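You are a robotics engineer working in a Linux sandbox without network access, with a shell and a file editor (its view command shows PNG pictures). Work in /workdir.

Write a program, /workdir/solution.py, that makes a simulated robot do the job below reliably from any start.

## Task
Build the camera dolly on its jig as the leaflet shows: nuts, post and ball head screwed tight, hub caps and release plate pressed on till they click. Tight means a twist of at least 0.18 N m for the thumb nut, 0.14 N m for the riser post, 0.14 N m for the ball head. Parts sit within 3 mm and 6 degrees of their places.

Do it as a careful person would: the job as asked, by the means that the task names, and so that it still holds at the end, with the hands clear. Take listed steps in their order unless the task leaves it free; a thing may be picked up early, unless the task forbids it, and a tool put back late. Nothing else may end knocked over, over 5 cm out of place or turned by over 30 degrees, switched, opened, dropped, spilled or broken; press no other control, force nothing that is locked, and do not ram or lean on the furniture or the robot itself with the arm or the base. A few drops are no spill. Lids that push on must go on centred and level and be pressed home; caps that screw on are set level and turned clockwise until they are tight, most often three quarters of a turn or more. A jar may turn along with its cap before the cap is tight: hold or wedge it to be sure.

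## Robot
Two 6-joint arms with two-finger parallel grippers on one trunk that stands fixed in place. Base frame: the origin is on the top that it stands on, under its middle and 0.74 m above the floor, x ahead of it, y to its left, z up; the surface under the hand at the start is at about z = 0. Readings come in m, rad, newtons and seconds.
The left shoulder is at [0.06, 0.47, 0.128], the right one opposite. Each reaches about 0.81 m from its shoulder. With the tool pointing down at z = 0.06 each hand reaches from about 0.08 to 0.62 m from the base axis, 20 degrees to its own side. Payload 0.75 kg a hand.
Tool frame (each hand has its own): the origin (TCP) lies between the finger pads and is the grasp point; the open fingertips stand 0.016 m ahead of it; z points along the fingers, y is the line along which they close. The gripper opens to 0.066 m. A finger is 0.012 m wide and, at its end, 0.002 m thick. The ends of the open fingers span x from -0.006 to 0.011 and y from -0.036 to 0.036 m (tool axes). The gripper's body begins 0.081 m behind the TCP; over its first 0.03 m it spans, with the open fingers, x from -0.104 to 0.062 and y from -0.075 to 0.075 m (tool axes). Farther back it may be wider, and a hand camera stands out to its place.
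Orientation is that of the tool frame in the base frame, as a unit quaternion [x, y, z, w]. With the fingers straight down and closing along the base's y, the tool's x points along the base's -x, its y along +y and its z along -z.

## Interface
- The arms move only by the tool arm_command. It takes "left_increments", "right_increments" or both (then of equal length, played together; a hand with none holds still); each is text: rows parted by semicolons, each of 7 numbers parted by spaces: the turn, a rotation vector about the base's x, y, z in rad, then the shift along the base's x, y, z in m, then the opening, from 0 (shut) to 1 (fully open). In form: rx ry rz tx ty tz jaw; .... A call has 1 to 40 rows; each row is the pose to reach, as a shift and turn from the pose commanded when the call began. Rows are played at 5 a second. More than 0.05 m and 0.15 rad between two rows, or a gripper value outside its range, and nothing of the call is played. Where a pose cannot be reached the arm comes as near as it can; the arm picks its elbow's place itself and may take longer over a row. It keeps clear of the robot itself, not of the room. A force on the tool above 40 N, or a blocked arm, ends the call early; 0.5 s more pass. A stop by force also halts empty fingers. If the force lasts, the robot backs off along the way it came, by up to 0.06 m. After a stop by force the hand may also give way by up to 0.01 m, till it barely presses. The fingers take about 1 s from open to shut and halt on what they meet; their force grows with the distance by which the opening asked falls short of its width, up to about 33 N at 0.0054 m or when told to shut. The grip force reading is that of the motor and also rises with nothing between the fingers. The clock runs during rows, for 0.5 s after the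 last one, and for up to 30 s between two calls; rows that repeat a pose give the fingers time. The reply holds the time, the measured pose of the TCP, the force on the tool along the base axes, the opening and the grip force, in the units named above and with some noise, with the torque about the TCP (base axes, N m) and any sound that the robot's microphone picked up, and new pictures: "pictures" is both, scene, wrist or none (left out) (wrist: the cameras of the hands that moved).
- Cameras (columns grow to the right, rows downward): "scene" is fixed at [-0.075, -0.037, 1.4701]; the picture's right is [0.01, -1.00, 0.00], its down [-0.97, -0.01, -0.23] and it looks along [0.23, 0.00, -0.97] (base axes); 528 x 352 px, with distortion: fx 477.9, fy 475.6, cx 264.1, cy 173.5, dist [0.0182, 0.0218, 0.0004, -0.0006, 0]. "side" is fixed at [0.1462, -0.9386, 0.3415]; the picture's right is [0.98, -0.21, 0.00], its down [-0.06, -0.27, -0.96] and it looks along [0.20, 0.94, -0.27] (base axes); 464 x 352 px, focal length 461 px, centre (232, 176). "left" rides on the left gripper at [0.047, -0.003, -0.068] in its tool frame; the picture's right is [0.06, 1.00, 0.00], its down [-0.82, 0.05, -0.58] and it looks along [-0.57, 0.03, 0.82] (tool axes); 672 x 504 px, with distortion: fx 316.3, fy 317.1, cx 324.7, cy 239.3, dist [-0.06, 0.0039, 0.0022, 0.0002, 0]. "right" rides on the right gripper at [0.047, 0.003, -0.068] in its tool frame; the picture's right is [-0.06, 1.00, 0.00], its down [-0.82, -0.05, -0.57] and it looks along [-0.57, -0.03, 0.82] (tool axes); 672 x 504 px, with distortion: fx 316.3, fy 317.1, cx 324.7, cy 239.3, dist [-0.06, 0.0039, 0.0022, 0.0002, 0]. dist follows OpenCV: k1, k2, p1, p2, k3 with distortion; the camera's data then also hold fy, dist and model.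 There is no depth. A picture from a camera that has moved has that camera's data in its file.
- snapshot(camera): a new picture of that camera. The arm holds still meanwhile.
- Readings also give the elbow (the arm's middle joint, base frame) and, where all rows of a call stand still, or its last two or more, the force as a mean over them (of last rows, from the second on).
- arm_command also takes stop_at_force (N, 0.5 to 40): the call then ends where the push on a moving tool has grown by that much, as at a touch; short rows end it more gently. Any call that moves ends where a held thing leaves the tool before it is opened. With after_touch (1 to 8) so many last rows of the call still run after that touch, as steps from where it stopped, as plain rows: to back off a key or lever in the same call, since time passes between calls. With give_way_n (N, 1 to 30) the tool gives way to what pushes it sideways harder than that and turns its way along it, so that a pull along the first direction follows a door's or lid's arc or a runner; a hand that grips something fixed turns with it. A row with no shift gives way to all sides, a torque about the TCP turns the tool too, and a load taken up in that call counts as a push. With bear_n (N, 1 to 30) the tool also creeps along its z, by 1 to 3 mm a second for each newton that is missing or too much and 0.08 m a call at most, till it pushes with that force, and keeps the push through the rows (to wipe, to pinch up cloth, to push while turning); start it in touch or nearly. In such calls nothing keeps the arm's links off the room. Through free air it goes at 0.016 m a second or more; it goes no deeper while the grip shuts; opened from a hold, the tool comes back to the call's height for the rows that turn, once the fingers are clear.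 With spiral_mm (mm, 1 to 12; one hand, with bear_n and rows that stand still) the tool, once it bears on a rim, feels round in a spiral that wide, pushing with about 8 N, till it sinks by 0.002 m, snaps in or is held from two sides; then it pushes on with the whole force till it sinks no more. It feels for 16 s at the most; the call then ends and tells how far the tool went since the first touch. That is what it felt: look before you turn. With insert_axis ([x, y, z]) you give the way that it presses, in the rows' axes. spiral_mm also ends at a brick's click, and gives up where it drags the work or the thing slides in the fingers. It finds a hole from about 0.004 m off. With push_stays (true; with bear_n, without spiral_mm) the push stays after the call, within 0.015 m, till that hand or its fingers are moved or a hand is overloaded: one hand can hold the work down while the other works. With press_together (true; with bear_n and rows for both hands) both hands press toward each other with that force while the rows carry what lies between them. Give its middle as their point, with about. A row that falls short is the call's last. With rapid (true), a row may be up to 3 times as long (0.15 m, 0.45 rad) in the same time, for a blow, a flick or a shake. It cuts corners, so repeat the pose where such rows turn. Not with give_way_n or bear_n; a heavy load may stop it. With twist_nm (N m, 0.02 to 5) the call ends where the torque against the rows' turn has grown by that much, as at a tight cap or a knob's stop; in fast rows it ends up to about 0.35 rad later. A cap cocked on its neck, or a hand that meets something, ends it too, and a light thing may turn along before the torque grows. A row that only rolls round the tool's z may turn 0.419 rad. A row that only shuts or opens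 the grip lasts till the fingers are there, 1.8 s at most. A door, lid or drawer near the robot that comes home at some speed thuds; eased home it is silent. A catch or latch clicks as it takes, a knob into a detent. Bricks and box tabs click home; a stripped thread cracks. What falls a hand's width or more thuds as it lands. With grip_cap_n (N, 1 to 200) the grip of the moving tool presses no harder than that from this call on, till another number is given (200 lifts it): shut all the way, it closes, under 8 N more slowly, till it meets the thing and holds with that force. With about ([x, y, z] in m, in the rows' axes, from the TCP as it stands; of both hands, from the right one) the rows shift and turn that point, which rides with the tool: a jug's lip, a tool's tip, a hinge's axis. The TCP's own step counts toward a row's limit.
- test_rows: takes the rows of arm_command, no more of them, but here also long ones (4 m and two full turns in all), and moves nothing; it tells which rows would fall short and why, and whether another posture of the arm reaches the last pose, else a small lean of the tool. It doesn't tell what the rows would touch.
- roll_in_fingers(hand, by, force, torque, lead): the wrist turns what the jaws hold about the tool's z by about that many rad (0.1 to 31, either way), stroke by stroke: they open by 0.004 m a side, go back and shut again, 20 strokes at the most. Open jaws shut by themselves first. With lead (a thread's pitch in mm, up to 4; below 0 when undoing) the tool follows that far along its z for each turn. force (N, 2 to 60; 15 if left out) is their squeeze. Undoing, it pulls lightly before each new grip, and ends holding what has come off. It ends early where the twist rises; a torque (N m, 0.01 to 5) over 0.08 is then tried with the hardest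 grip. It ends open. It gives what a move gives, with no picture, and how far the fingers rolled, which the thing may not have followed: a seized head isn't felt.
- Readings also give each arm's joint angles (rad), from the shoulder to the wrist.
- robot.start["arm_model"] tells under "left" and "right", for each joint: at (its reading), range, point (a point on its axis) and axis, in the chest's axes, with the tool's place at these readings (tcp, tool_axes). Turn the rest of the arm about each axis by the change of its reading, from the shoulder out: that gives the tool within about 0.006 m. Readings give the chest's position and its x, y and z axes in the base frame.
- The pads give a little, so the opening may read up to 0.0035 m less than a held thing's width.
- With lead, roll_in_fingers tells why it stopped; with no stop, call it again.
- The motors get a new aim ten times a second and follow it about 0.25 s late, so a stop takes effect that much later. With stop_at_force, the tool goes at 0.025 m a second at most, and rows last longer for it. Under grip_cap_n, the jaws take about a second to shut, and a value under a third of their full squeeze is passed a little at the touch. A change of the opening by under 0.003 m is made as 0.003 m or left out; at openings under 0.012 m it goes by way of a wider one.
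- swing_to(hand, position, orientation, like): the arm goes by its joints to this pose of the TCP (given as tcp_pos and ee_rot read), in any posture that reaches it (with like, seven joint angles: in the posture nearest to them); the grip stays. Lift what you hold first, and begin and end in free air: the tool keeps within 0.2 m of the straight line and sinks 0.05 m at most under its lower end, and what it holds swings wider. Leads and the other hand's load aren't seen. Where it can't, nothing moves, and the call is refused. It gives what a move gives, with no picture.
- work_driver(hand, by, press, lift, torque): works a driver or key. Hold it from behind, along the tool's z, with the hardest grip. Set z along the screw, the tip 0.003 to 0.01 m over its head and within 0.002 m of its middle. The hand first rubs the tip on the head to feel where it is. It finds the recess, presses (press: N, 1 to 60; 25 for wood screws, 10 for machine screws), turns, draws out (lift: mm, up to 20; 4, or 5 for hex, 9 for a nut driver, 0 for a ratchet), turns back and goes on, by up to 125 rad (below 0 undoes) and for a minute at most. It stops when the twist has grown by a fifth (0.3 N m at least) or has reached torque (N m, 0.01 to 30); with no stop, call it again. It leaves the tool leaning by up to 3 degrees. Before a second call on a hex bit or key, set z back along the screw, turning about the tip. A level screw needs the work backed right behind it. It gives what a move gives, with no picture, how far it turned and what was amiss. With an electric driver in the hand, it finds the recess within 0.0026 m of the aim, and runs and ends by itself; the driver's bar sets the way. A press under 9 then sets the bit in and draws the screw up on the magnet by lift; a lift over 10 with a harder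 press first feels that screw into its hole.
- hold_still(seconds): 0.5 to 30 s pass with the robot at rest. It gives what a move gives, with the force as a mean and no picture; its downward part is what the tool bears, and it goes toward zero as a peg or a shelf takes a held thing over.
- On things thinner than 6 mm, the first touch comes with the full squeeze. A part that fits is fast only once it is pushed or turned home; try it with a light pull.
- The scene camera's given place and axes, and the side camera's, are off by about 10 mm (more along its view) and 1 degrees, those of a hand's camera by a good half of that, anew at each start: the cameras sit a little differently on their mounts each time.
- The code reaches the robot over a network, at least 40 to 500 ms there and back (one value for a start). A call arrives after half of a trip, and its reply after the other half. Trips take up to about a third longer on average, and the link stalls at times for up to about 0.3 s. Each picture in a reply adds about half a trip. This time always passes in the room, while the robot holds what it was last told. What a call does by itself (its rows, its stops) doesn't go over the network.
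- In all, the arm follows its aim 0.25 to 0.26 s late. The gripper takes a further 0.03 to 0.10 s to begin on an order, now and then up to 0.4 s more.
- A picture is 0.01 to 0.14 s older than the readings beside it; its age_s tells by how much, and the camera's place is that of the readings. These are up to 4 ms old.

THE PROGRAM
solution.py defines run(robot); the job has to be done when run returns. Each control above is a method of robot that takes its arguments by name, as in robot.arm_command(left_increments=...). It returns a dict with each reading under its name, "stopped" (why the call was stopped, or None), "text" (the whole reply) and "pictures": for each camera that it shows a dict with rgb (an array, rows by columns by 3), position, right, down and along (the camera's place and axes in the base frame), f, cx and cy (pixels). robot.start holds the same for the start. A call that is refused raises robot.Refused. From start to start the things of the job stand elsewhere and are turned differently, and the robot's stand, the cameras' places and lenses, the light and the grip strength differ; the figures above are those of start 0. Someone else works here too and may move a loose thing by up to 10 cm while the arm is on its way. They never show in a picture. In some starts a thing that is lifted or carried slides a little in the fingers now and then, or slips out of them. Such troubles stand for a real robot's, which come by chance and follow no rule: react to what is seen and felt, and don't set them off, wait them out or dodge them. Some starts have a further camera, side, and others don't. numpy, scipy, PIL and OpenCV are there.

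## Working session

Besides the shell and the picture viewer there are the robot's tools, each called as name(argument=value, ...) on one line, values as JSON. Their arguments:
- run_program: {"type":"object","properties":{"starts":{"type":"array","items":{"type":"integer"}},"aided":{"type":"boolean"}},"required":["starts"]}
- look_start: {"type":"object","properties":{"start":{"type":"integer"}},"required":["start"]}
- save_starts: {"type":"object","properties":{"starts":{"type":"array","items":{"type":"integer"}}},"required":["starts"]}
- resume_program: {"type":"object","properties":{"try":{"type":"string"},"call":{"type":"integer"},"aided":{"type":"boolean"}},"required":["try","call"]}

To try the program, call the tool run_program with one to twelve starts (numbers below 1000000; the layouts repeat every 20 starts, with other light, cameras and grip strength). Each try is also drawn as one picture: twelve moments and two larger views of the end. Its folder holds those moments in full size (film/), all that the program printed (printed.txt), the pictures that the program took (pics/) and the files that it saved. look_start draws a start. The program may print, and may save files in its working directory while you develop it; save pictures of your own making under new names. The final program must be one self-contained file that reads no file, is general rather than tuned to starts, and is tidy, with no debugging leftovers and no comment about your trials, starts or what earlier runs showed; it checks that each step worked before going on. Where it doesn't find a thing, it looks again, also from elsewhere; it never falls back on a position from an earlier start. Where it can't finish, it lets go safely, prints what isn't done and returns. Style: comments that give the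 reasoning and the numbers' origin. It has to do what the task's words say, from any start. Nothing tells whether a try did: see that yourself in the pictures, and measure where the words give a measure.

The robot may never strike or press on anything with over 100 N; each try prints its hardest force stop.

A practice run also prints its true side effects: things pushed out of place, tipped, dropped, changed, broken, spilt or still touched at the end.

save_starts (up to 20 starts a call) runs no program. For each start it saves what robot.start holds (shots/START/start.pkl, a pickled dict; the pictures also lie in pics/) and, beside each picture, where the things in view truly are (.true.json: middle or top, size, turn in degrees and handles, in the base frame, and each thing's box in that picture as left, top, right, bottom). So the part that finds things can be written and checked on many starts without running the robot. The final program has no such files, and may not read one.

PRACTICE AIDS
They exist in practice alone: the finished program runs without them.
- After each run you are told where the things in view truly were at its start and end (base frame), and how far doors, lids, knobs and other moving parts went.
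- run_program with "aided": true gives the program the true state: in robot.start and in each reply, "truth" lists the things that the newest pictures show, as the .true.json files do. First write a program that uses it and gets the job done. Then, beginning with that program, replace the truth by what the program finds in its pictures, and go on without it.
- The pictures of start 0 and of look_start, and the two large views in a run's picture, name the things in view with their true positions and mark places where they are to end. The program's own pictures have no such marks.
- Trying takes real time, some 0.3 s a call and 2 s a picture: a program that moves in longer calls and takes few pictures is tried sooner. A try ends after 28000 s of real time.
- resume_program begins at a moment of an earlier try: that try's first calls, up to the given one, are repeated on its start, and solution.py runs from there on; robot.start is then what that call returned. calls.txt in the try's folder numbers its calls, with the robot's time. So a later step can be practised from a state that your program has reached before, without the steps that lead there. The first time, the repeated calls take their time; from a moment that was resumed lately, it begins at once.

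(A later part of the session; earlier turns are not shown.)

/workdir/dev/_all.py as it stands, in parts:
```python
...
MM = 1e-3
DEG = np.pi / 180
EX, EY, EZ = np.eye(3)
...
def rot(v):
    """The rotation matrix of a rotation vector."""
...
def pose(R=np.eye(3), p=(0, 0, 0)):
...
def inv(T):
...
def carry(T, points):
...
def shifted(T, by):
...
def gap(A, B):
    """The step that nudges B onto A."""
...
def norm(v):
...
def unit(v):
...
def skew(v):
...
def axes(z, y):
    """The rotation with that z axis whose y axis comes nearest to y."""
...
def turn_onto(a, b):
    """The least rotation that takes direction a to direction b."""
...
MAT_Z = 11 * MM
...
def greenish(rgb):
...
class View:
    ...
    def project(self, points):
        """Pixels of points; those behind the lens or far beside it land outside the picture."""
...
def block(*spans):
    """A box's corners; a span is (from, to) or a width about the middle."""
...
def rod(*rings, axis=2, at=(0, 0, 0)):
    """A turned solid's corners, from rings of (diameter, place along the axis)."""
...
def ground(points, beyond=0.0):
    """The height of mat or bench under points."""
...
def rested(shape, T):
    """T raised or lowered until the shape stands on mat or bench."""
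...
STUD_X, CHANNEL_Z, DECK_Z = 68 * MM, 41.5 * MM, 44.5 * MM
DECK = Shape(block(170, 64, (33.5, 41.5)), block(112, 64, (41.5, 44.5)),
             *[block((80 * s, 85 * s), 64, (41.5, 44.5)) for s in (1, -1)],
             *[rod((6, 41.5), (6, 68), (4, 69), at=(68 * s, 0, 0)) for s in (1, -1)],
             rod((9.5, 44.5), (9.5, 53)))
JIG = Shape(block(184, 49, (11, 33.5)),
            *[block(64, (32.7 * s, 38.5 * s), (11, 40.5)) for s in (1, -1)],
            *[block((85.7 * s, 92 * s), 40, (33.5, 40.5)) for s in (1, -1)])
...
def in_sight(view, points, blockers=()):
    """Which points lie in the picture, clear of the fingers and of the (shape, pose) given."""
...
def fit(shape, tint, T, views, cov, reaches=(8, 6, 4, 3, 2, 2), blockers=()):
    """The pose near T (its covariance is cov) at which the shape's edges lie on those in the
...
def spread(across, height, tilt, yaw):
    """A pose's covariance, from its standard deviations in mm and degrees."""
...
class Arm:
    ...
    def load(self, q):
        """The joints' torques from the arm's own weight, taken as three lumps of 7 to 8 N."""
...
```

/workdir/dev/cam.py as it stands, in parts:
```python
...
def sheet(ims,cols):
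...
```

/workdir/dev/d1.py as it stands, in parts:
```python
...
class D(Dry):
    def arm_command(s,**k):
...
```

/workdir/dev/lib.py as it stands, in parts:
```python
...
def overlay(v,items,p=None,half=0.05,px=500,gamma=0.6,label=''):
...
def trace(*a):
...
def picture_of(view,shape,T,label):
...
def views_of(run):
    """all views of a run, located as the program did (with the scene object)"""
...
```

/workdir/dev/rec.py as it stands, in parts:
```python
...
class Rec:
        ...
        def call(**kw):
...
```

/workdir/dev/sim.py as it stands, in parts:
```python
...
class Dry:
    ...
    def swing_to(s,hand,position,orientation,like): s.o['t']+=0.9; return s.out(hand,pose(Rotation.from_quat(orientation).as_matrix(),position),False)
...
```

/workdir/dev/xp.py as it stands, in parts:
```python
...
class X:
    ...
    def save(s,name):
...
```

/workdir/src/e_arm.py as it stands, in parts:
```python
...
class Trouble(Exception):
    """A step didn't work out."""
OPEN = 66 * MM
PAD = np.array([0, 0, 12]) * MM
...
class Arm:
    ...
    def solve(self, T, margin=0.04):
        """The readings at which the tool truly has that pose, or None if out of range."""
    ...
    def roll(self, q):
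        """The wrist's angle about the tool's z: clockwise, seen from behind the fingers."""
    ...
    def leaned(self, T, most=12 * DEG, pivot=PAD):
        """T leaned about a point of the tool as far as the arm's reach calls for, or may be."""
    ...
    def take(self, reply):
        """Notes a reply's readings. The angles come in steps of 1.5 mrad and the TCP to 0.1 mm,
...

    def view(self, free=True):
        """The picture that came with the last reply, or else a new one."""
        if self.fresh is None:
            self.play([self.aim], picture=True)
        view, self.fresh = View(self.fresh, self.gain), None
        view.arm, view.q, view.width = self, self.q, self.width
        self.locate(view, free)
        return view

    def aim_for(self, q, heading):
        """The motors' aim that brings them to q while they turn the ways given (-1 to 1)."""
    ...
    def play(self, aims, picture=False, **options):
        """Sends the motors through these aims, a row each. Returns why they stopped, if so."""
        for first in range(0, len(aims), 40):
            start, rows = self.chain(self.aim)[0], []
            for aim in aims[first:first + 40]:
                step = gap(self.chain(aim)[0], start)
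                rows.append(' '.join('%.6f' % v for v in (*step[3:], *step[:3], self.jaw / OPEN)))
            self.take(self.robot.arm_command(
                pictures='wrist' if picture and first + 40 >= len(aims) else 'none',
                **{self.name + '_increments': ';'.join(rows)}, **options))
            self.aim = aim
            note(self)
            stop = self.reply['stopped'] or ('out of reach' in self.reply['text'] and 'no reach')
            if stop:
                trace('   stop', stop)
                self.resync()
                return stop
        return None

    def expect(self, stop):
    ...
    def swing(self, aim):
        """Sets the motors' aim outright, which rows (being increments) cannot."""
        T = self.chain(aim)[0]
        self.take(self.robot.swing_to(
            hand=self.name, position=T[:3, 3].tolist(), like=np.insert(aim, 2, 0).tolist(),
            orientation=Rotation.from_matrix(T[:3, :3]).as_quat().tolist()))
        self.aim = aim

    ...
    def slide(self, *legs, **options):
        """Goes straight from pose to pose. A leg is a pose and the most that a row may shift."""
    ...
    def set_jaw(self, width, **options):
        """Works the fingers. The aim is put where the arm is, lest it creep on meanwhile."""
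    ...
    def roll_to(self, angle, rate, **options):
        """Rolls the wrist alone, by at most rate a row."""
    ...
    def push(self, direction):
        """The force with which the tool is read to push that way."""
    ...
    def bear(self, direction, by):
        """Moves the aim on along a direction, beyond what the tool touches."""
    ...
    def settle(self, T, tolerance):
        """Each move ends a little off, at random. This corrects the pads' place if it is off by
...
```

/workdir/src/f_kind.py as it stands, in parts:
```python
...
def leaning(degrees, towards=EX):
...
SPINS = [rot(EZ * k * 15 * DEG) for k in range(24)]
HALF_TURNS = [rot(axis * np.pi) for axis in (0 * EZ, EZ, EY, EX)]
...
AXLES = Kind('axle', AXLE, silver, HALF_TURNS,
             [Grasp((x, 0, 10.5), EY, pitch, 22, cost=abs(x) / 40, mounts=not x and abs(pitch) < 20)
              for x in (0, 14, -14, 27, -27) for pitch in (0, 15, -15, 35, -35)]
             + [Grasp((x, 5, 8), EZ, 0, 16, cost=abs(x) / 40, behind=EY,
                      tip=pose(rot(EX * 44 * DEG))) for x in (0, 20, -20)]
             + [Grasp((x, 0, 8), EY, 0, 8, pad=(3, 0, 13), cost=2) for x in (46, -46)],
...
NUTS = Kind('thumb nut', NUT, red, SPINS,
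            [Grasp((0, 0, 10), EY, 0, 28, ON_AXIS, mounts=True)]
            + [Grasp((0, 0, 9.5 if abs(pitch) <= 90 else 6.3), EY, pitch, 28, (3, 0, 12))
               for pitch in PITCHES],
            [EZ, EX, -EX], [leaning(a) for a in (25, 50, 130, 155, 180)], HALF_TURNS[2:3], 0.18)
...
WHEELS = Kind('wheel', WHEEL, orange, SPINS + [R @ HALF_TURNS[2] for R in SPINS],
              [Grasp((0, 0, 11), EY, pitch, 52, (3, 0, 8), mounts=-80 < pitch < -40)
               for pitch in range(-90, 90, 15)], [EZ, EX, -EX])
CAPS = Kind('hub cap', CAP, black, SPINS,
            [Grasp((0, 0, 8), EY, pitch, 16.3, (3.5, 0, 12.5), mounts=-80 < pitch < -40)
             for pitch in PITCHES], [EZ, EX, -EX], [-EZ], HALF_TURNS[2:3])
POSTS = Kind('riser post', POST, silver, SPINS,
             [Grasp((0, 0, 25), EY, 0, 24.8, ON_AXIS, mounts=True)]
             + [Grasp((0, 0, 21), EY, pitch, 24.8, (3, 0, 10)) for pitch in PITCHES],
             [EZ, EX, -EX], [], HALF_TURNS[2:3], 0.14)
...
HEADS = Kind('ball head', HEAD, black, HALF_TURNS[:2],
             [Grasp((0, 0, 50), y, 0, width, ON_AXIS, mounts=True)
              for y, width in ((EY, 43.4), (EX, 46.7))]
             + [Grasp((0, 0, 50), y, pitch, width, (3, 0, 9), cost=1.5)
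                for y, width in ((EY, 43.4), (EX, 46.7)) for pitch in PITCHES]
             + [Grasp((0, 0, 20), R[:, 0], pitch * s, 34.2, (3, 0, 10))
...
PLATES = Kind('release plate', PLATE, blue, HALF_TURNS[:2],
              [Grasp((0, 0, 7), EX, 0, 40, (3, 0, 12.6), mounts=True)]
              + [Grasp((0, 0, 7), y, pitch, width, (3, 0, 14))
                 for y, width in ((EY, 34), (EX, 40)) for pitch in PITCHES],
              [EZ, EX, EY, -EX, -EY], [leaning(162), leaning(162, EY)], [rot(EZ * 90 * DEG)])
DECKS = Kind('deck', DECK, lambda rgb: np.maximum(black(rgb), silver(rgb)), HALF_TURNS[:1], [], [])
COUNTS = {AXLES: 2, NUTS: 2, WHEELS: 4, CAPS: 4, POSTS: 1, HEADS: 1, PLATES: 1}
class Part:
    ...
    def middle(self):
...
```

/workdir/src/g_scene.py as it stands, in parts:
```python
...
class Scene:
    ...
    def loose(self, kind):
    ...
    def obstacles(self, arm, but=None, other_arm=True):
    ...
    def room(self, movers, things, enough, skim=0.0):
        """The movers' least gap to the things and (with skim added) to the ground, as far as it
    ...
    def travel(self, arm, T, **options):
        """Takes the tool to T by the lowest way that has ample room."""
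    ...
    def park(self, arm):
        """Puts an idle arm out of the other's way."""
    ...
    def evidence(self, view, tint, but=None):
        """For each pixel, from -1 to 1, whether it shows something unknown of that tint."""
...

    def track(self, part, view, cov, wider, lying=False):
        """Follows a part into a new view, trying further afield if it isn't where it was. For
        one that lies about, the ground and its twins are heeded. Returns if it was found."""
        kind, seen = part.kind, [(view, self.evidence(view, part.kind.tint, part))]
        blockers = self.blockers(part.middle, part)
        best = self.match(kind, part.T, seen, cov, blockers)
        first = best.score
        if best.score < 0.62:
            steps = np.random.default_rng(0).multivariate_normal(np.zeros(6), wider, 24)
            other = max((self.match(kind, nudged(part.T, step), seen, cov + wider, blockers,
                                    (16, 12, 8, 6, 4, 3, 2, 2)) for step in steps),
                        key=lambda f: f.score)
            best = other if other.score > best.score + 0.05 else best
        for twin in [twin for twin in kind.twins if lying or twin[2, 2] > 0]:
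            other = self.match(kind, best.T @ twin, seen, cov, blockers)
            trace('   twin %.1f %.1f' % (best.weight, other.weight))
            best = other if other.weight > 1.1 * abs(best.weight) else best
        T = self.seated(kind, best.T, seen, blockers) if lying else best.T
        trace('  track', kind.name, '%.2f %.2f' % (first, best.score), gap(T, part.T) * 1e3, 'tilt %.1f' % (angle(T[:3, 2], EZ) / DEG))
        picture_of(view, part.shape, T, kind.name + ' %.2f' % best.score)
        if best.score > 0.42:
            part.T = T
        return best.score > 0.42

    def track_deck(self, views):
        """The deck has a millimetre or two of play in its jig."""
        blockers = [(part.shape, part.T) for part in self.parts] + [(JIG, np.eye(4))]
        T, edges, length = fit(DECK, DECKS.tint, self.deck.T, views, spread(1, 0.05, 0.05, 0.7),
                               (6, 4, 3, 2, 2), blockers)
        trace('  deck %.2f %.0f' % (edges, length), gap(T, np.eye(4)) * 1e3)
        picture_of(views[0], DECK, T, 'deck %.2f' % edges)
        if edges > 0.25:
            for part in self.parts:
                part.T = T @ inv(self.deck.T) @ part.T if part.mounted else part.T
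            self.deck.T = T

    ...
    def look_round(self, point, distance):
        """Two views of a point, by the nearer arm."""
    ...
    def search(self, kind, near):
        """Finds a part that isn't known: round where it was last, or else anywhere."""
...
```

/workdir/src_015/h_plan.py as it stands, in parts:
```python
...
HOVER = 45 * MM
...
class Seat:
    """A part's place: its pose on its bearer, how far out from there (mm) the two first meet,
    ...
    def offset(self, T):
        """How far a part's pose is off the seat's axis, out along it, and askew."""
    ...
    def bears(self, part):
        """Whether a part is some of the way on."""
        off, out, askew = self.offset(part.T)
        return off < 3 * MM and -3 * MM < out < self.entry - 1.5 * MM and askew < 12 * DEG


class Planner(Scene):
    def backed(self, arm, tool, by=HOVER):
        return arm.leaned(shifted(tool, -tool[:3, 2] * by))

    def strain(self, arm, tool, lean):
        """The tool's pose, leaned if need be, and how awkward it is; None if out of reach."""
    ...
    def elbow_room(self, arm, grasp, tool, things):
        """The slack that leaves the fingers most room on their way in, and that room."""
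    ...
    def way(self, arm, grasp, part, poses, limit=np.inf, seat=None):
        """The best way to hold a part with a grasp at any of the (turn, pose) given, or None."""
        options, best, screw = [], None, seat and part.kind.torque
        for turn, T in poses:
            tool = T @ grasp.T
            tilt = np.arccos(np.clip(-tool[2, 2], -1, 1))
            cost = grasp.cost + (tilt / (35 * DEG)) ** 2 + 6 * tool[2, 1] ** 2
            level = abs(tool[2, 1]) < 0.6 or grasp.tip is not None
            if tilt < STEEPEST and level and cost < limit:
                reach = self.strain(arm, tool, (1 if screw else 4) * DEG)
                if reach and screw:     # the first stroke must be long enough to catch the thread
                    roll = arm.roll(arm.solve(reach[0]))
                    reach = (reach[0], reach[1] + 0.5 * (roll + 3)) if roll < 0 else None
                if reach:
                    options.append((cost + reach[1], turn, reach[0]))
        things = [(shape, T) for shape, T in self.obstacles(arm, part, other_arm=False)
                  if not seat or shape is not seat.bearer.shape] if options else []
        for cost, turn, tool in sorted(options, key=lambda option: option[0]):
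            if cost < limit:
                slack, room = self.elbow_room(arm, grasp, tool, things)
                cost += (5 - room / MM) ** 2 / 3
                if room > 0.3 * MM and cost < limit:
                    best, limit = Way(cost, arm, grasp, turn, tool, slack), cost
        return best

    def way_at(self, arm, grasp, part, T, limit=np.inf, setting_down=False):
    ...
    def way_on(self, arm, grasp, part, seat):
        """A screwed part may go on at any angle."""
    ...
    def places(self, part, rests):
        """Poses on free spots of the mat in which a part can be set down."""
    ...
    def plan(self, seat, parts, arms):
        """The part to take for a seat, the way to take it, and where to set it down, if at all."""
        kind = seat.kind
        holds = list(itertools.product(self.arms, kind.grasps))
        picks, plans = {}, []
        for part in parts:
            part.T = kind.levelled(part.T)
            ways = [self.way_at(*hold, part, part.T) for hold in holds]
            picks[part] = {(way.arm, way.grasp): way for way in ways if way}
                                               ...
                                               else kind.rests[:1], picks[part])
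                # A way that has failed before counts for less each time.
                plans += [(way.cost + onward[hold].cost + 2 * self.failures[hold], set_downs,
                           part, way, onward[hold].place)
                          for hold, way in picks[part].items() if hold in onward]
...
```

```bash
cd /workdir; cat > src/i_build.py <<'E'


# ---------------------------------------------------------------------------------------------
# Handling
# ---------------------------------------------------------------------------------------------

FULL_GRIP, LIGHT_GRIP = 200, 12     # N; a light grip slips on a round part before it overtightens
ROLL_END = 2.95                     # the wrist rolls 3.05 rad each way
QUICK_ROLL = 0.41                   # the most that a row may roll
ROLL_STIFFNESS = 13                 # N m for each rad that the wrist lags its aim
HARDEST_PUSH = 38                   # N, just short of the robot's own stop
LEADS = {NUTS: 1 * MM, POSTS: 1.5 * MM, HEADS: 1.5 * MM}


class Builder(Planner):
    @property
    def clicked(self):
        return any(arm.clicked for arm in self.arms)

    def lose(self, part):
        self.parts.remove(part)
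        self.last_seen[part.kind] = part.middle
        raise Trouble(f'a {part.kind.name} is not where it was')

    def holds(self, arm):
        """The pads give by up to 3.5 mm."""
        return -4.5 * MM < arm.width - arm.grasp.width < 2 * MM

    def look_in_hand(self, view):
        """A part between the pads may shift along them and pitch, but hardly otherwise."""
        arm, part, R = view.arm, view.arm.held, view.tool[:3, :3]
        part.T = view.tool @ arm.grip
        L = np.block([[R, -skew(part.T[:3, 3] - carry(view.tool, PAD)) @ R], [0 * R, R]])
        L = L * np.r_[np.array([2, 0.5, 2]) * MM, np.array([1, 3, 1.5]) * DEG]
        if not (self.holds(arm) and self.track(part, [view], L @ L.T, 6 * L @ L.T)):
            raise Trouble(f'the {part.kind.name} in the fingers cannot be made out')
        arm.grip = inv(view.tool) @ part.T
        trace('   grip', gap(arm.grip @ arm.grasp.T, np.eye(4)) * 1e3)

    def look_at_seat(self, views, seat):
        self.track_deck(views)
        if seat.bearer is not self.deck:
            cov = spread(0.7, 0.3, 0.3, 1.5)
            self.track(seat.bearer, views, cov, 4 * cov)

    def grab(self, part, way):
        """Looks at a part from close by and, unless it lies otherwise than the way was planned
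        for, closes the fingers on it."""
        arm, grasp = way.arm, way.grasp
        self.park(self.other(arm))
        arm.jaw = min(grasp.width + 2 * way.slack, OPEN)
        self.travel(arm, self.backed(arm, way.tool), picture=True)
        if not self.track_lying(part, self.picture(arm)):
            self.lose(part)
        tool = arm.leaned(part.T @ way.turn @ grasp.T, 4 * DEG)
        change = gap(tool, way.tool)
        if norm(change[:3]) > 8 * MM or norm(change[3:]) > 10 * DEG:
            return False
        self.failures[arm, grasp] += 1
        arm.slide((self.backed(arm, tool, 18 * MM), 10 * MM), (tool, 5 * MM))
        arm.settle(tool, 2 * MM)
        arm.set_jaw(0, grip_cap_n=FULL_GRIP)
        trace('  grabbed w %.1f of %.1f' % (arm.width * 1e3, grasp.width * 1e3), gap(arm.tool(), tool) * 1e3, arm.force)
        # The fingers centre the part between them; otherwise it stays where it was seen.
        off = (tool[:3, 3] - arm.tool()[:3, 3]) @ tool[:3, :3] * [1, 0, 1]
        arm.held, arm.grasp, arm.grip = part, grasp, shifted(inv(tool) @ part.T @ way.turn, off)
        if not self.holds(arm):
            raise Trouble(f'the fingers closed to {arm.width / MM:.0f} mm on a {part.kind.name}')
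        self.failures[arm, grasp] -= 1
        return True

    def lift(self, arm):
        """Lifts a part straight up, or aslant if something hangs over it."""
        part, things = arm.held, self.obstacles(arm, arm.held)

        def ease(up):
            return 2 * MM * up[2] + sum(
                self.room([(part.shape, shifted(part.T, up * k * MM))], things, 3 * MM)
                for k in (7, 14, 21, 28))

        up = max([EZ] + [spin @ leaning(50) for spin in SPINS[::3]], key=ease)
        arm.slide((arm.leaned(shifted(arm.tool(), up * 28 * MM)), 7 * MM))

    def back_off(self, arm):
        """Draws the empty fingers back and returns a view of where they were."""
        arm.slide((self.backed(arm, arm.tool(), 12 * MM, 0), 6 * MM),
                  (self.backed(arm, arm.tool()), 12 * MM), picture=True)
        return self.picture(arm)

    def let_go(self, arm):
        slack, _ = self.elbow_room(arm, arm.grasp, arm.tool(),
                                   self.obstacles(arm, arm.held, other_arm=False))
        arm.held, width = None, max(arm.width, arm.grasp.width)
        arm.set_jaw(width + 2 * max(slack, 3 * MM), grip_cap_n=FULL_GRIP)
        return self.back_off(arm)

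    def set_down(self, arm, place):
        part, grasp = arm.held, arm.grasp
        way = self.way_at(arm, grasp, part, place, setting_down=True)
        if way is None:
            raise Trouble(f'the {part.kind.name} cannot be set down there')
        self.travel(arm, arm.leaned(shifted(way.tool, EZ * HOVER)), picture=True)
        view = self.picture(arm)
        self.look_in_hand(view)
        around = place[:3, 3] * [1, 1, 0] + EZ * MAT_Z + np.concatenate(
            [rod((d, 0)) for d in (20, 40, 60)])
        around = around[(ground(around, -3 * MM) > 0)
                        & in_sight(view, around, [(part.shape, part.T)])]
        x, y = view.project(around).astype(int).T
        if (~greenish(cv2.medianBlur(view.rgb, 15))[y, x]).sum() > 8:
            self.taken.append(place[:3, 3] * [1, 1, 0])
            raise Trouble('something lies where a part was to be set down')
        place = place @ way.turn
        tipped = place if grasp.tip is None else rested(part.shape, place @ grasp.tip)
        tool = arm.leaned(tipped @ inv(arm.grip), 4 * DEG)
        arm.slide((arm.leaned(shifted(tool, EZ * 10 * MM)), 10 * MM),
                  (shifted(tool, -EZ * 1.5 * MM), 3 * MM))
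        trace('  down', gap(arm.tool(), tool) * 1e3, arm.force)
        view = self.let_go(arm)
        part.T = place
        if not self.track_lying(part, view):
            self.lose(part)

    def fetch(self, seat, arms):
        """Gets a part for a seat into a hand that can put it on. Returns that arm."""
        kind, part = seat.kind, None
        for _ in range(8):
            known = sum(p.kind is kind for p in self.parts)
            if known < COUNTS[kind] and (kind in self.last_seen or not self.loose(kind)):
                self.search(kind, self.last_seen.pop(kind, None))
            begun = [p for p in self.loose(kind) if seat.bears(p) or p is part]
            part, way, place = self.plan(seat, begun or self.loose(kind), arms)
            if self.grab(part, way):
                if place is not None or not seat.bears(part):
                    self.lift(way.arm)
                if place is None:
                    return way.arm
                self.set_down(way.arm, place)
        raise Trouble(f'no {kind.name} could be got ready')

    # -- putting on ---------------------------------------------------------------------------

    def stir(self, arm, seat, tool, radius):
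        """Circles and twists the part about where the tool's pose given would have it."""
        R, lead, legs = seat.T[:3, :3], carry(tool, arm.grip[:3, 3]), []
        for k in range(1, 17):
            a, size = k * np.pi / 4, min(k / 3, 1, (16 - k) / 4)
            twist = rot(R[:, 2] * 3 * DEG * size * np.sin(1.5 * a))
            round_about = R @ [np.cos(a), np.sin(a), 0] * radius * size
            legs.append((pose(twist, lead - twist @ lead + round_about) @ tool, 12 * MM))
        arm.slide(*legs)

    def slide_on(self, arm, seat, turn):
        """Slides the part in hand on: first just past the entry, so that it bears only lightly
        if it misses, and then all the way. Returns if it went as far as it should."""
        part, deepest = arm.held, seat.stop - 3 * MM

        def tool_at(out):
            return self.tool_for(arm, seat, turn, out, 2.5 * DEG)

        def out():
            return seat.offset(part.T)[1]

        for depth in sorted({max(seat.entry - 4.5 * MM, deepest), deepest}, reverse=True):
            enough = max(depth + 2.5 * MM, seat.stop + 1.5 * MM)
            if out() > enough:
                lead_in = [(tool_at(seat.entry + 4 * MM), 5 * MM)] * (not seat.bears(part))
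                arm.slide(*lead_in, (tool_at(depth), 3 * MM))
                trace('  pushed', carry(inv(seat.T), part.T[:3, 3]) * 1e3, np.array(seat.offset(part.T)) * 1e3, arm.force)
            for radius in (1.4 * MM, 2.6 * MM):
                if out() > enough:      # it is caught on an edge
                    self.stir(arm, seat, tool_at(max(out() - 4.5 * MM, deepest)), radius)
                    trace('  stirred', carry(inv(seat.T), part.T[:3, 3]) * 1e3, np.array(seat.offset(part.T)) * 1e3, arm.force)
            if out() > enough:
                return False
        return True

    def tool_for(self, arm, seat, turn, out, lean):
        """The tool's pose that has the part in hand so far out from its seat."""
        tool = seat.out(out) @ turn @ inv(arm.grip)
        return arm.leaned(tool, lean, carry(inv(tool), seat.out(out)[:3, 3]))

    def insert(self, arm, seat):
        """Lines the part in hand up with its seat, as both are seen, and slides it on."""
        part = arm.held
        if seat.bears(part):
            turn = inv(seat.T) @ part.T
            upright = turn_onto(turn[:3, 2], EZ * np.sign(turn[2, 2])) @ turn[:3, :3]
            turn = pose(upright) if part.kind.torque else min(
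                part.kind.turns, key=lambda t: norm(gap(t, turn)[3:]))
            if self.slide_on(arm, seat, turn):
                return
        way = self.way_on(arm, arm.grasp, part, seat)
        if way is None:
            raise Trouble(f'the {part.kind.name} cannot be brought to its place')
        for _ in range(3):
            off, out, _ = seat.offset(part.T)
            if off < 6 * MM and out < seat.entry + 5 * MM:
                away = seat.T[:3, 2] * (seat.entry + 8 * MM - out)
                arm.slide((arm.leaned(shifted(arm.tool(), away), 2 * DEG), 5 * MM))
            self.travel(arm, self.tool_for(arm, seat, way.turn, seat.entry + 14 * MM, 12 * DEG),
                        picture=True)
            view = self.picture(arm)
            self.look_in_hand(view)
            self.look_at_seat([view], seat)
            if self.slide_on(arm, seat, way.turn):
                return
        raise Trouble(f'the {part.kind.name} does not go on')

    def regrip(self, arm, seat, out, force):
        """Opens the fingers, rolls them back as far as the part's shape lets, and shuts them
        about the stud's axis again. Returns the friction that the wrist read meanwhile."""
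        part, arm.held = arm.held, None
        square, axis = not part.kind.round, seat.T[:3, 2]
        part.T = pose(turn_onto(part.T[:3, 2], axis) @ part.T[:3, :3], seat.out(out)[:3, 3])
        back = arm.roll(arm.q) + ROLL_END
        back = back // (np.pi / 2) * np.pi / 2 if square else back
        R = rot(axis * back) @ turn_onto(arm.tool()[:3, 2], -axis) @ arm.tool()[:3, :3]
        # The fingers hold it a little nearer to its foot while it is still high on the thread,
        # which leaves them room for error both ways.
        tool = pose(R, seat.out(out / 2 + arm.grasp.T[2, 3])[:3, 3])
        tool, tolerance = arm.leaned(tool, 4.5 * DEG), 2.2 * MM + out / 3
        arm.set_jaw(OPEN if square else arm.grasp.width + 12 * MM)
        if square:      # its corners would catch the fingers
            arm.slide((self.backed(arm, arm.tool(), 18 * MM), 9 * MM))
        arm.expect(arm.roll_to(arm.roll(arm.q) - back, QUICK_ROLL))
        friction, miss = -arm.twist, gap(tool, arm.tool())
        if square or norm(miss[3:]) > 1.5 * DEG:
            arm.slide((tool, 6 * MM))
        for _ in range(3):
            arm.settle(tool, tolerance)
            trace('   regrip friction %.2f' % friction, gap(arm.tool(), tool) * 1e3, arm.force, 'bend %.2f' % (arm.q[2] - arm.crook))
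            arm.set_jaw(0, grip_cap_n=force)
            trace('   w %.1f' % (arm.width * 1e3), gap(arm.tool(), tool)[:3] * 1e3, arm.force, '%.2f' % arm.twist)
            if (abs(arm.width - arm.grasp.width) < 4.5 * MM
                    and abs(gap(tool, arm.tool())[:3] @ axis) < tolerance + 1 * MM):
                arm.held, arm.grip = part, inv(arm.tool()) @ part.T
                return friction
            arm.set_jaw(OPEN if square else arm.grasp.width + 12 * MM)
        self.back_off(arm)
        raise Trouble(f'the {part.kind.name} cannot be gripped on its stud')

    def tighten(self, arm, torque, friction):
        """Turns on by small steps to half as much again as the torque asked, which allows for
        the reading's errors, or until the fingers slip. Returns if the part is tight."""
        best, since, end = 0, 0, min(arm.roll(arm.q) + 0.5, ROLL_END)
        while best < 1.45 * torque and since < 6 and arm.roll(arm.aim) < end:
            step = np.clip((1.65 * torque + friction - arm.twist) / ROLL_STIFFNESS, 0.012, 0.03)
            arm.expect(arm.roll_to(arm.roll(arm.aim) + step, 0.03))
            trace('   tighten %.3f lag %.3f twist %.2f' % (arm.roll(arm.q), arm.roll(arm.aim - arm.q), arm.twist))
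            growing = arm.twist - friction > best + 0.01 or best < 0.6 * torque
            best, since = max(best, arm.twist - friction), 0 if growing else since + 1
        return best > 1.2 * torque

    def screw(self, arm, seat):
        """Turns the part down in strokes until it is snug, and then tightens it."""
        kind, out, frictions = seat.kind, seat.offset(arm.held.T)[1], []
        arm.expect(arm.play([arm.aim], grip_cap_n=LIGHT_GRIP))
        for _ in range(13):
            start = arm.roll(arm.q)
            stop = arm.roll_to(ROLL_END, QUICK_ROLL if kind.round else 0.12,
                               twist_nm=0.12 if kind.round else 0.08)
            out = max(out - LEADS[kind] * (arm.roll(arm.q) - start) / 2 / np.pi, 0)
            snug = bool(stop) and 'torque' in stop
            trace('  stroke %.2f to %.2f twist %.2f out %.1f' % (start, arm.roll(arm.q), arm.twist, out * 1e3), snug, arm.force, 'w %.1f' % (arm.width * 1e3))
            frictions.append(self.regrip(arm, seat, out, FULL_GRIP if snug else LIGHT_GRIP))
            if snug:
                if self.tighten(arm, kind.torque, np.clip(np.median(frictions), 0, 0.08)):
                    return
                arm.expect(arm.play([arm.aim], grip_cap_n=LIGHT_GRIP))
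        raise Trouble(f'the {kind.name} does not get tight')

    def press(self, arm, onward, brace=None):
        """Pushes harder and harder until there is a click."""
        for _ in range(25):
            if self.clicked or arm.push(onward) > HARDEST_PUSH - 2:
                break
            if brace and arm.push(onward) > brace.push(-onward) + 8:
                brace.bear(-onward, 2 * MM)
                trace('   brace', brace.tool()[:3, 3] * 1e3, brace.force)
            stop = arm.bear(onward, min(2.5, (HARDEST_PUSH - arm.push(onward)) / 4) * MM)
            trace('   press', arm.tool()[:3, 3] * 1e3, arm.force, self.clicked, 'w %.1f' % (arm.width * 1e3))
            if stop:
                break
        arm.play([arm.aim_for(arm.q, 0)] * 2)

    def press_cap(self, arm, seat):
        """The push that a cap takes can slide the mat, so the other hand pushes back, with a
        fingertip each side of the far wheel's hub."""
        brace, inward = self.other(arm), seat.T[:3, 2]
        face = seat.T[:3, 3] - inward * 2 * abs(seat.on_bearer[0, 3])
        R = axes(unit(inward - 1.2 * EZ), np.cross(inward, EZ))
        R = R if R[2, 0] > 0 else R @ rot(EZ * np.pi)
        tool = pose(R, face - R @ np.array([9, 0, 16]) * MM)
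        brace.jaw = 26 * MM
        self.travel(brace, shifted(tool, -inward * 25 * MM))
        try:
            brace.slide((shifted(tool, inward * 2 * MM), 5 * MM))
            trace('  braced', gap(brace.tool(), tool) * 1e3, brace.force)
            self.press(arm, -inward, brace)
        finally:
            brace.slide((shifted(tool, -inward * 25 * MM), 8 * MM))

    def press_plate(self, arm, part):
        """Gripping fingers would land on the clamp's stops, so the plate is pressed from above,
        with a fingertip each side of its screw. Returns a view of it afterwards."""
        top = carry(part.T, EZ * 9 * MM)
        R = turn_onto(arm.tool()[:3, 2], -EZ) @ arm.tool()[:3, :3]
        tool = pose(R, top - R @ np.array([3, 0, 16]) * MM)
        arm.jaw = 18 * MM
        arm.slide((shifted(tool, EZ * 14 * MM), 6 * MM), (shifted(tool, -EZ * 3 * MM), 4 * MM))
        trace('  on plate', gap(arm.tool(), tool) * 1e3, arm.force, self.clicked)
        self.press(arm, -EZ)
        return self.back_off(arm)

    def inspect(self, part, seat, view, good):
        """Checks a part's pose on its seat. One view tells depth poorly, so two more are taken
        before the part is given up."""
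        views, cov = [view], spread(1.5, 1.5, 1.5, 3)
        for again in (False, True):
            if again:
                views += self.look_round(part.middle, 0.15)
            self.look_at_seat(views, seat)
            found = self.track(part, views, cov, 4 * cov)
            trace('inspect', part.kind.name, np.array(seat.offset(part.T)) * [1e3, 1e3, 1 / DEG], self.clicked)
            if found and good(part):
                return
        if not found:
            self.lose(part)
        raise Trouble(f'the {part.kind.name} is not home')

    def mount(self, seat, arms):
        """Puts a part on a seat, makes it fast and checks it. Returns the part."""
        kind = seat.kind
        for arm in self.arms:
            arm.clicked = False
        for _ in range(6):
            try:
                self.empty_hands(seat)
                arm = self.fetch(seat, arms)
                part = arm.held
                self.insert(arm, seat)
                if kind.torque:
                    self.screw(arm, seat)
                elif kind is CAPS and not self.clicked:
                    self.press_cap(arm, seat)
                view = self.let_go(arm)
                if kind is PLATES and not self.clicked:
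                    self.inspect(part, seat, view, seat.rests)
                    view = self.press_plate(arm, part)
                self.inspect(part, seat, view, seat.is_home)
                if kind in (CAPS, PLATES) and not self.clicked:
                    raise Trouble(f'the {kind.name} did not click')
                part.mounted = True
                return part
            except Trouble as trouble:
                print(f'{kind.name}: {trouble}')
                trace('TROUBLE', trouble)
        self.empty_hands(seat)
        raise Trouble(f'a {kind.name} could not be put on')

    def empty_hands(self, seat):
        """Lets go of a part where it is borne already, and otherwise sets it down on the mat."""
        for arm in self.arms:
            part = arm.held
            if part is None:
                continue
            arm.set_jaw(0, grip_cap_n=FULL_GRIP)
            if arm.width < 3 * MM:
                arm.held = None
                self.parts.remove(part)
                self.last_seen[part.kind] = part.middle
            elif seat.bears(part) or abs(rested(part.shape, part.T)[2, 3] - part.T[2, 3]) < 4 * MM:
                self.let_go(arm)
            else:
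                ways = [(self.way_at(arm, arm.grasp, part, T, setting_down=True), T)
                        for T in self.places(part, part.kind.rests)]
                ways = [(way.cost, k, T) for k, (way, T) in enumerate(ways) if way]
                if not ways:
                    raise Trouble(f'there is nowhere to set the {part.kind.name} down')
                self.set_down(arm, min(ways)[2])

    def build(self):
        """The leaflet's steps. The far seats come first, as fewer parts can be got to them."""
        deck, ends, across = self.deck, (STUD_X, -STUD_X), rot(EZ * 90 * DEG)
        axles = [self.mount(Seat(AXLES, deck, pose(across, [x, 0, CHANNEL_Z]), 27.5), self.arms)
                 for x in ends]
        for x in ends:
            self.mount(Seat(NUTS, deck, pose(p=[x, 0, CHANNEL_Z + 16 * MM]), 11.5, 7), self.arms)
        for kind, x, entry, stop in ((WHEELS, 35, 32.3, 0), (CAPS, 57.3, 10, 3)):
            for axle, arm in itertools.product(axles, self.arms):
                outward = EX * np.sign(axle.T[1, 0]) * arm.side
                T = pose(axes(outward, EY), (outward * x + EZ * 8) * MM)
                self.mount(Seat(kind, axle, T, entry, stop), [arm])
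        post = self.mount(Seat(POSTS, deck, pose(p=EZ * DECK_Z), 8.5, 6), self.arms)
        head = self.mount(Seat(HEADS, post, pose(p=EZ * 36 * MM), 8, 6), self.arms)
        self.mount(Seat(PLATES, head, pose(p=EZ * 52.5 * MM), 4, 1.5), self.arms)
E
python - <<'E'
def sub(f,a,b,n=1):
    s=open('src/'+f).read(); assert s.count(a)>=1,(f,a); open('src/'+f,'w').write(s.replace(a,b) if n==0 else s.replace(a,b,n))
sub('h_plan.py','''        return off < 3 * MM and -3 * MM < out < self.entry - 1.5 * MM and askew < 12 * DEG
''','''        return off < 3.5 * MM and -3 * MM < out < self.entry - 1.5 * MM and askew < 12 * DEG

    def rests(self, part):
        """Whether a part lies squarely on the seat, if perhaps not down in it."""
        off, out, askew = self.offset(part.T)
        return off < 2 * MM and out < self.entry + 1.5 * MM and askew < 10 * DEG

    def is_home(self, part):
        """The task allows 3 mm and 6 degrees."""
        off, out, askew = self.offset(part.T)
        return max(off, abs(out)) < 2.5 * MM and askew < 5.5 * DEG
''')
sub('h_plan.py','''    def backed(self, arm, tool, by=HOVER):
        return arm.leaned(shifted(tool, -tool[:3, 2] * by))
''','''    def backed(self, arm, tool, by=HOVER, lean=12 * DEG):
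        T = shifted(tool, -tool[:3, 2] * by)
        return arm.leaned(T, lean if arm.solve(T) is not None else 12 * DEG)
''')
sub('h_plan.py',"reach = self.strain(arm, tool, (1 if screw else 4) * DEG)","reach = self.strain(arm, tool, (2.5 if screw else 4) * DEG)")
sub('h_plan.py','''                # A way that has failed before counts for less each time.
                plans += [(way.cost + onward[hold].cost + 2 * self.failures[hold], set_downs,
                           part, way, onward[hold].place)''','''                # A way that has failed before counts for less each time. A part beside the jig
                # goes first, before others are mounted over it.
                urge = 3 * (abs(part.middle[1]) < 0.11)
                plans += [(way.cost + onward[hold].cost + 2 * self.failures[hold] - urge,
                           set_downs, part, way, onward[hold].place)''')
sub('g_scene.py','''    def track(self, part, view, cov, wider, lying=False):
        """Follows a part into a new view,''','''    def track(self, part, views, cov, wider, lying=False):
        """Follows a part into new views,''')
sub('g_scene.py','''        kind, seen = part.kind, [(view, self.evidence(view, part.kind.tint, part))]
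        blockers = self.blockers(part.middle, part)''','''        kind, blockers = part.kind, self.blockers(part.middle, part)
        seen = [(view, self.evidence(view, kind.tint, part)) for view in views]''')
sub('g_scene.py',"picture_of(view, part.shape, T, kind.name","picture_of(views[-1], part.shape, T, kind.name")
sub('g_scene.py','''    def track_deck(self, views):
        """The deck has a millimetre or two of play in its jig."""
        blockers = [(part.shape, part.T) for part in self.parts] + [(JIG, np.eye(4))]
        T, edges, length = fit(DECK, DECKS.tint, self.deck.T, views, spread(1, 0.05, 0.05, 0.7),
                               (6, 4, 3, 2, 2), blockers)
''','''    def track_lying(self, part, view):
        return self.track(part, [view], spread(3, 1.5, 4, 6), spread(7, 1, 3, 12), True)

    def track_deck(self, views):
        """The deck has some play in its jig. Its many parallel edges can hold a fit in a wrong
        place, so a poor one is started anew from all round."""
        blockers = [(part.shape, part.T) for part in self.parts] + [(JIG, np.eye(4))]

        def fitted(T):
            return fit(DECK, DECKS.tint, T, views, spread(1, 0.05, 0.05, 0.7), (6, 4, 3, 2, 2),
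                       blockers)

        T, edges, length = fitted(self.deck.T)
        if edges < 0.5:
            other = max((fitted(pose(rot(EZ * yaw * DEG), np.array([x, y, 0]) * MM))
                         for x, y, yaw in itertools.product((-1, 1), (-2, 0, 2), (-2, 0, 2))),
                        key=lambda f: f[1])
            trace('  deck first %.2f other %.2f' % (edges, other[1]))
            T, edges, length = other if other[1] > edges + 0.04 else (T, edges, length)
''')
sub('f_kind.py',"""[EZ, EX, EY, -EX, -EY], [leaning(162), leaning(162, EY)], [rot(EZ * 90 * DEG)])""","""[EZ, EX, EY, -EX, -EY], [leaning(a, way) for a in (22, 162) for way in (EX, EY)],
              [rot(EZ * 90 * DEG), *HALF_TURNS[2:]])""")
sub('e_arm.py','''            self.take(self.robot.arm_command(
                pictures='wrist' if picture and first + 40 >= len(aims) else 'none',
                **{self.name + '_increments': ';'.join(rows)}, **options))
''','''            self.call('arm_command', **{self.name + '_increments': ';'.join(rows)}, **options,
                      pictures='wrist' if picture and first + 40 >= len(aims) else 'none')
''')
sub('e_arm.py','''        self.take(self.robot.swing_to(
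            hand=self.name, position=T[:3, 3].tolist(), like=np.insert(aim, 2, 0).tolist(),
            orientation=Rotation.from_matrix(T[:3, :3]).as_quat().tolist()))
''','''        self.call('swing_to', hand=self.name, position=T[:3, 3].tolist(),
                  orientation=Rotation.from_matrix(T[:3, :3]).as_quat().tolist(),
                  like=np.insert(aim, 2, 0).tolist())
''')
sub('e_arm.py','''    def view(self, free=True):''','''    def call(self, control, **arguments):
        try:
            self.take(getattr(self.robot, control)(**arguments))
        except self.robot.Refused as refusal:
            raise Trouble(f'the {self.name} arm refused a move: {refusal}') from None

    def view(self, free=True):''')
E
cd dev; cat > n7.py <<'E'
from lib import *
import lib
lib.trace=print
s,V=views_of('015_start0')
s.parts=[]
ims=[]
for n in (34,41,50,69):
    t=time.time(); s.track_deck([V[n]]); print(time.time()-t); ims.append(overlay(V[n],[(DECK,s.deck.T)],label=n))
save('a',sheet(ims,2))
E
python n7.py | grep -v view; cat d1.py sim.py
```

```text
  deck 0.54 578 [ 0.36  0.30  0.02 -0.11  1.14 -8.61]
0.04560995101928711
  deck first 0.21 other 0.39
  deck 0.39 581 [ 0.10  2.19 -0.00 -0.13  0.18 -1.99]
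0.8150815963745117
  deck first 0.30 other 0.44
  deck 0.44 601 [ 0.54 -0.21 -0.02  0.21 -0.25 18.20]
0.8458924293518066
  deck first 0.33 other 0.34
  deck 0.33 659 [ 0.51 -0.05 -0.03  0.18 -0.52 23.23]
0.673363447189331
from q1 import *
from sim import Dry
import lib,os
os.makedirs('/tmp/dry',exist_ok=True); os.chdir('/tmp/dry')
n=int(sys.argv[1]); s0=scene(n)
class D(Dry):
    def arm_command(s,**k):
        o=Dry.arm_command(s,**k); h='left' if 'left_increments' in k else 'right'; a=[a for a in S.arms if a.name==h][0]
        o[h+'_gripper_width']=a.jaw if a.jaw else cur[0]
        o['stopped']='twist' if 'twist_nm' in k and np.random.rand()<0.3 else None
        o[h+'_moment']=[0,0,0.5*(a.jaw==0)]; o['text']='heard: snap' if np.random.rand()<0.5 else ''
        return o
cur=[0]
class B(Dev):
    def track(s,p,*a):
        if p.kind in (AXLES,WHEELS) and not p.mounted and s.seat.bears(p) and all(a.held is not p for a in s.arms): p.T=shifted(p.T,s.seat.T[:3,2]*0.003)
        return True
    def mount(s,seat,arms): s.seat=seat; return Dev.mount(s,seat,arms)
    def track_deck(s,v): pass
    def grab(s,part,way): cur[0]=way.grasp.width; return Dev.grab(s,part,way)
_o=Seat.offset; Seat.offset=lambda s,T:(lambda r:(r[0],r[1] if r[1]>0.004 else 0,r[2]))(_o(s,T))
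lib.greenish=lambda rgb: np.ones(rgb.shape[:2],bool)
View.grid_points=lambda s:None
r=begin(D(n)); S=B(r); S.parts=s0.parts; S.leaflet=s0.leaflet
for a,b in zip(S.arms,s0.arms): a.set_calibration(b.calibration); a.resync()
S.build(); print(r.t,r.n,time.process_time())
"""kinematic stand-in for the robot, to catch errors before a real try"""
from lib import *
class Dry:
    class Refused(Exception): pass
    def __init__(s,n):
        s.start=pickle.load(open(f'/workdir/shots/{n}/start.pkl','rb')); s.o=dict(s.start); s.a={h:Arm(Fake(s.start),h) for h in ('left','right')}
        s.T={h:a.chain(a.q)[0] for h,a in s.a.items()}
    def out(s,h,T,pic):
        a=s.a[h]; q=a.unchain(T); q=q+SAG*a.load(q); s.T[h]=T; s.o=dict(s.o); s.o[h+'_joint angles']=np.insert(q,2,0); s.o[h+'_tcp_pos']=a.chain(q)[0][:3,3]
        p=dict(s.start['pictures'][h]); p['rgb']=p['rgb']*0+50; s.o['pictures']={h:p} if pic else {}; return s.o
    def swing_to(s,hand,position,orientation,like): s.o['t']+=0.9; return s.out(hand,pose(Rotation.from_quat(orientation).as_matrix(),position),False)
    def arm_command(s,**k):
        h='left' if 'left_increments' in k else 'right'; R=np.array([[float(x) for x in r.split()] for r in k[h+'_increments'].split(';')])
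        d=np.diff(np.r_[np.zeros((1,7)),R],axis=0); assert np.linalg.norm(d[:,3:6],axis=1).max()<0.05; s.o['t']+=0.2*len(R)+0.5
        return s.out(h,nudged(s.T[h],np.r_[R[-1,3:6],R[-1,:3]]),k.get('pictures')=='wrist')
```

```bash
cd /workdir/dev; cat > n7.py <<'E'
from lib import *
D=dict(pickle.load(open('/workdir/v/v015.pkl','rb'))); V=D['015_start0']
ims=[overlay(V[n],[(DECK,np.eye(4)),(JIG,np.eye(4))],p,0.085,780,gamma=0.55,label=n) for n,p in ((36,[0.03,0.02,0.04]),(41,[-0.02,0,0.04]),(63,[0.03,0.02,0.04]),(69,[-0.02,0,0.04]))]
save('a',sheet(ims,2))
E
python n7.py
```

```text
(no output)
```

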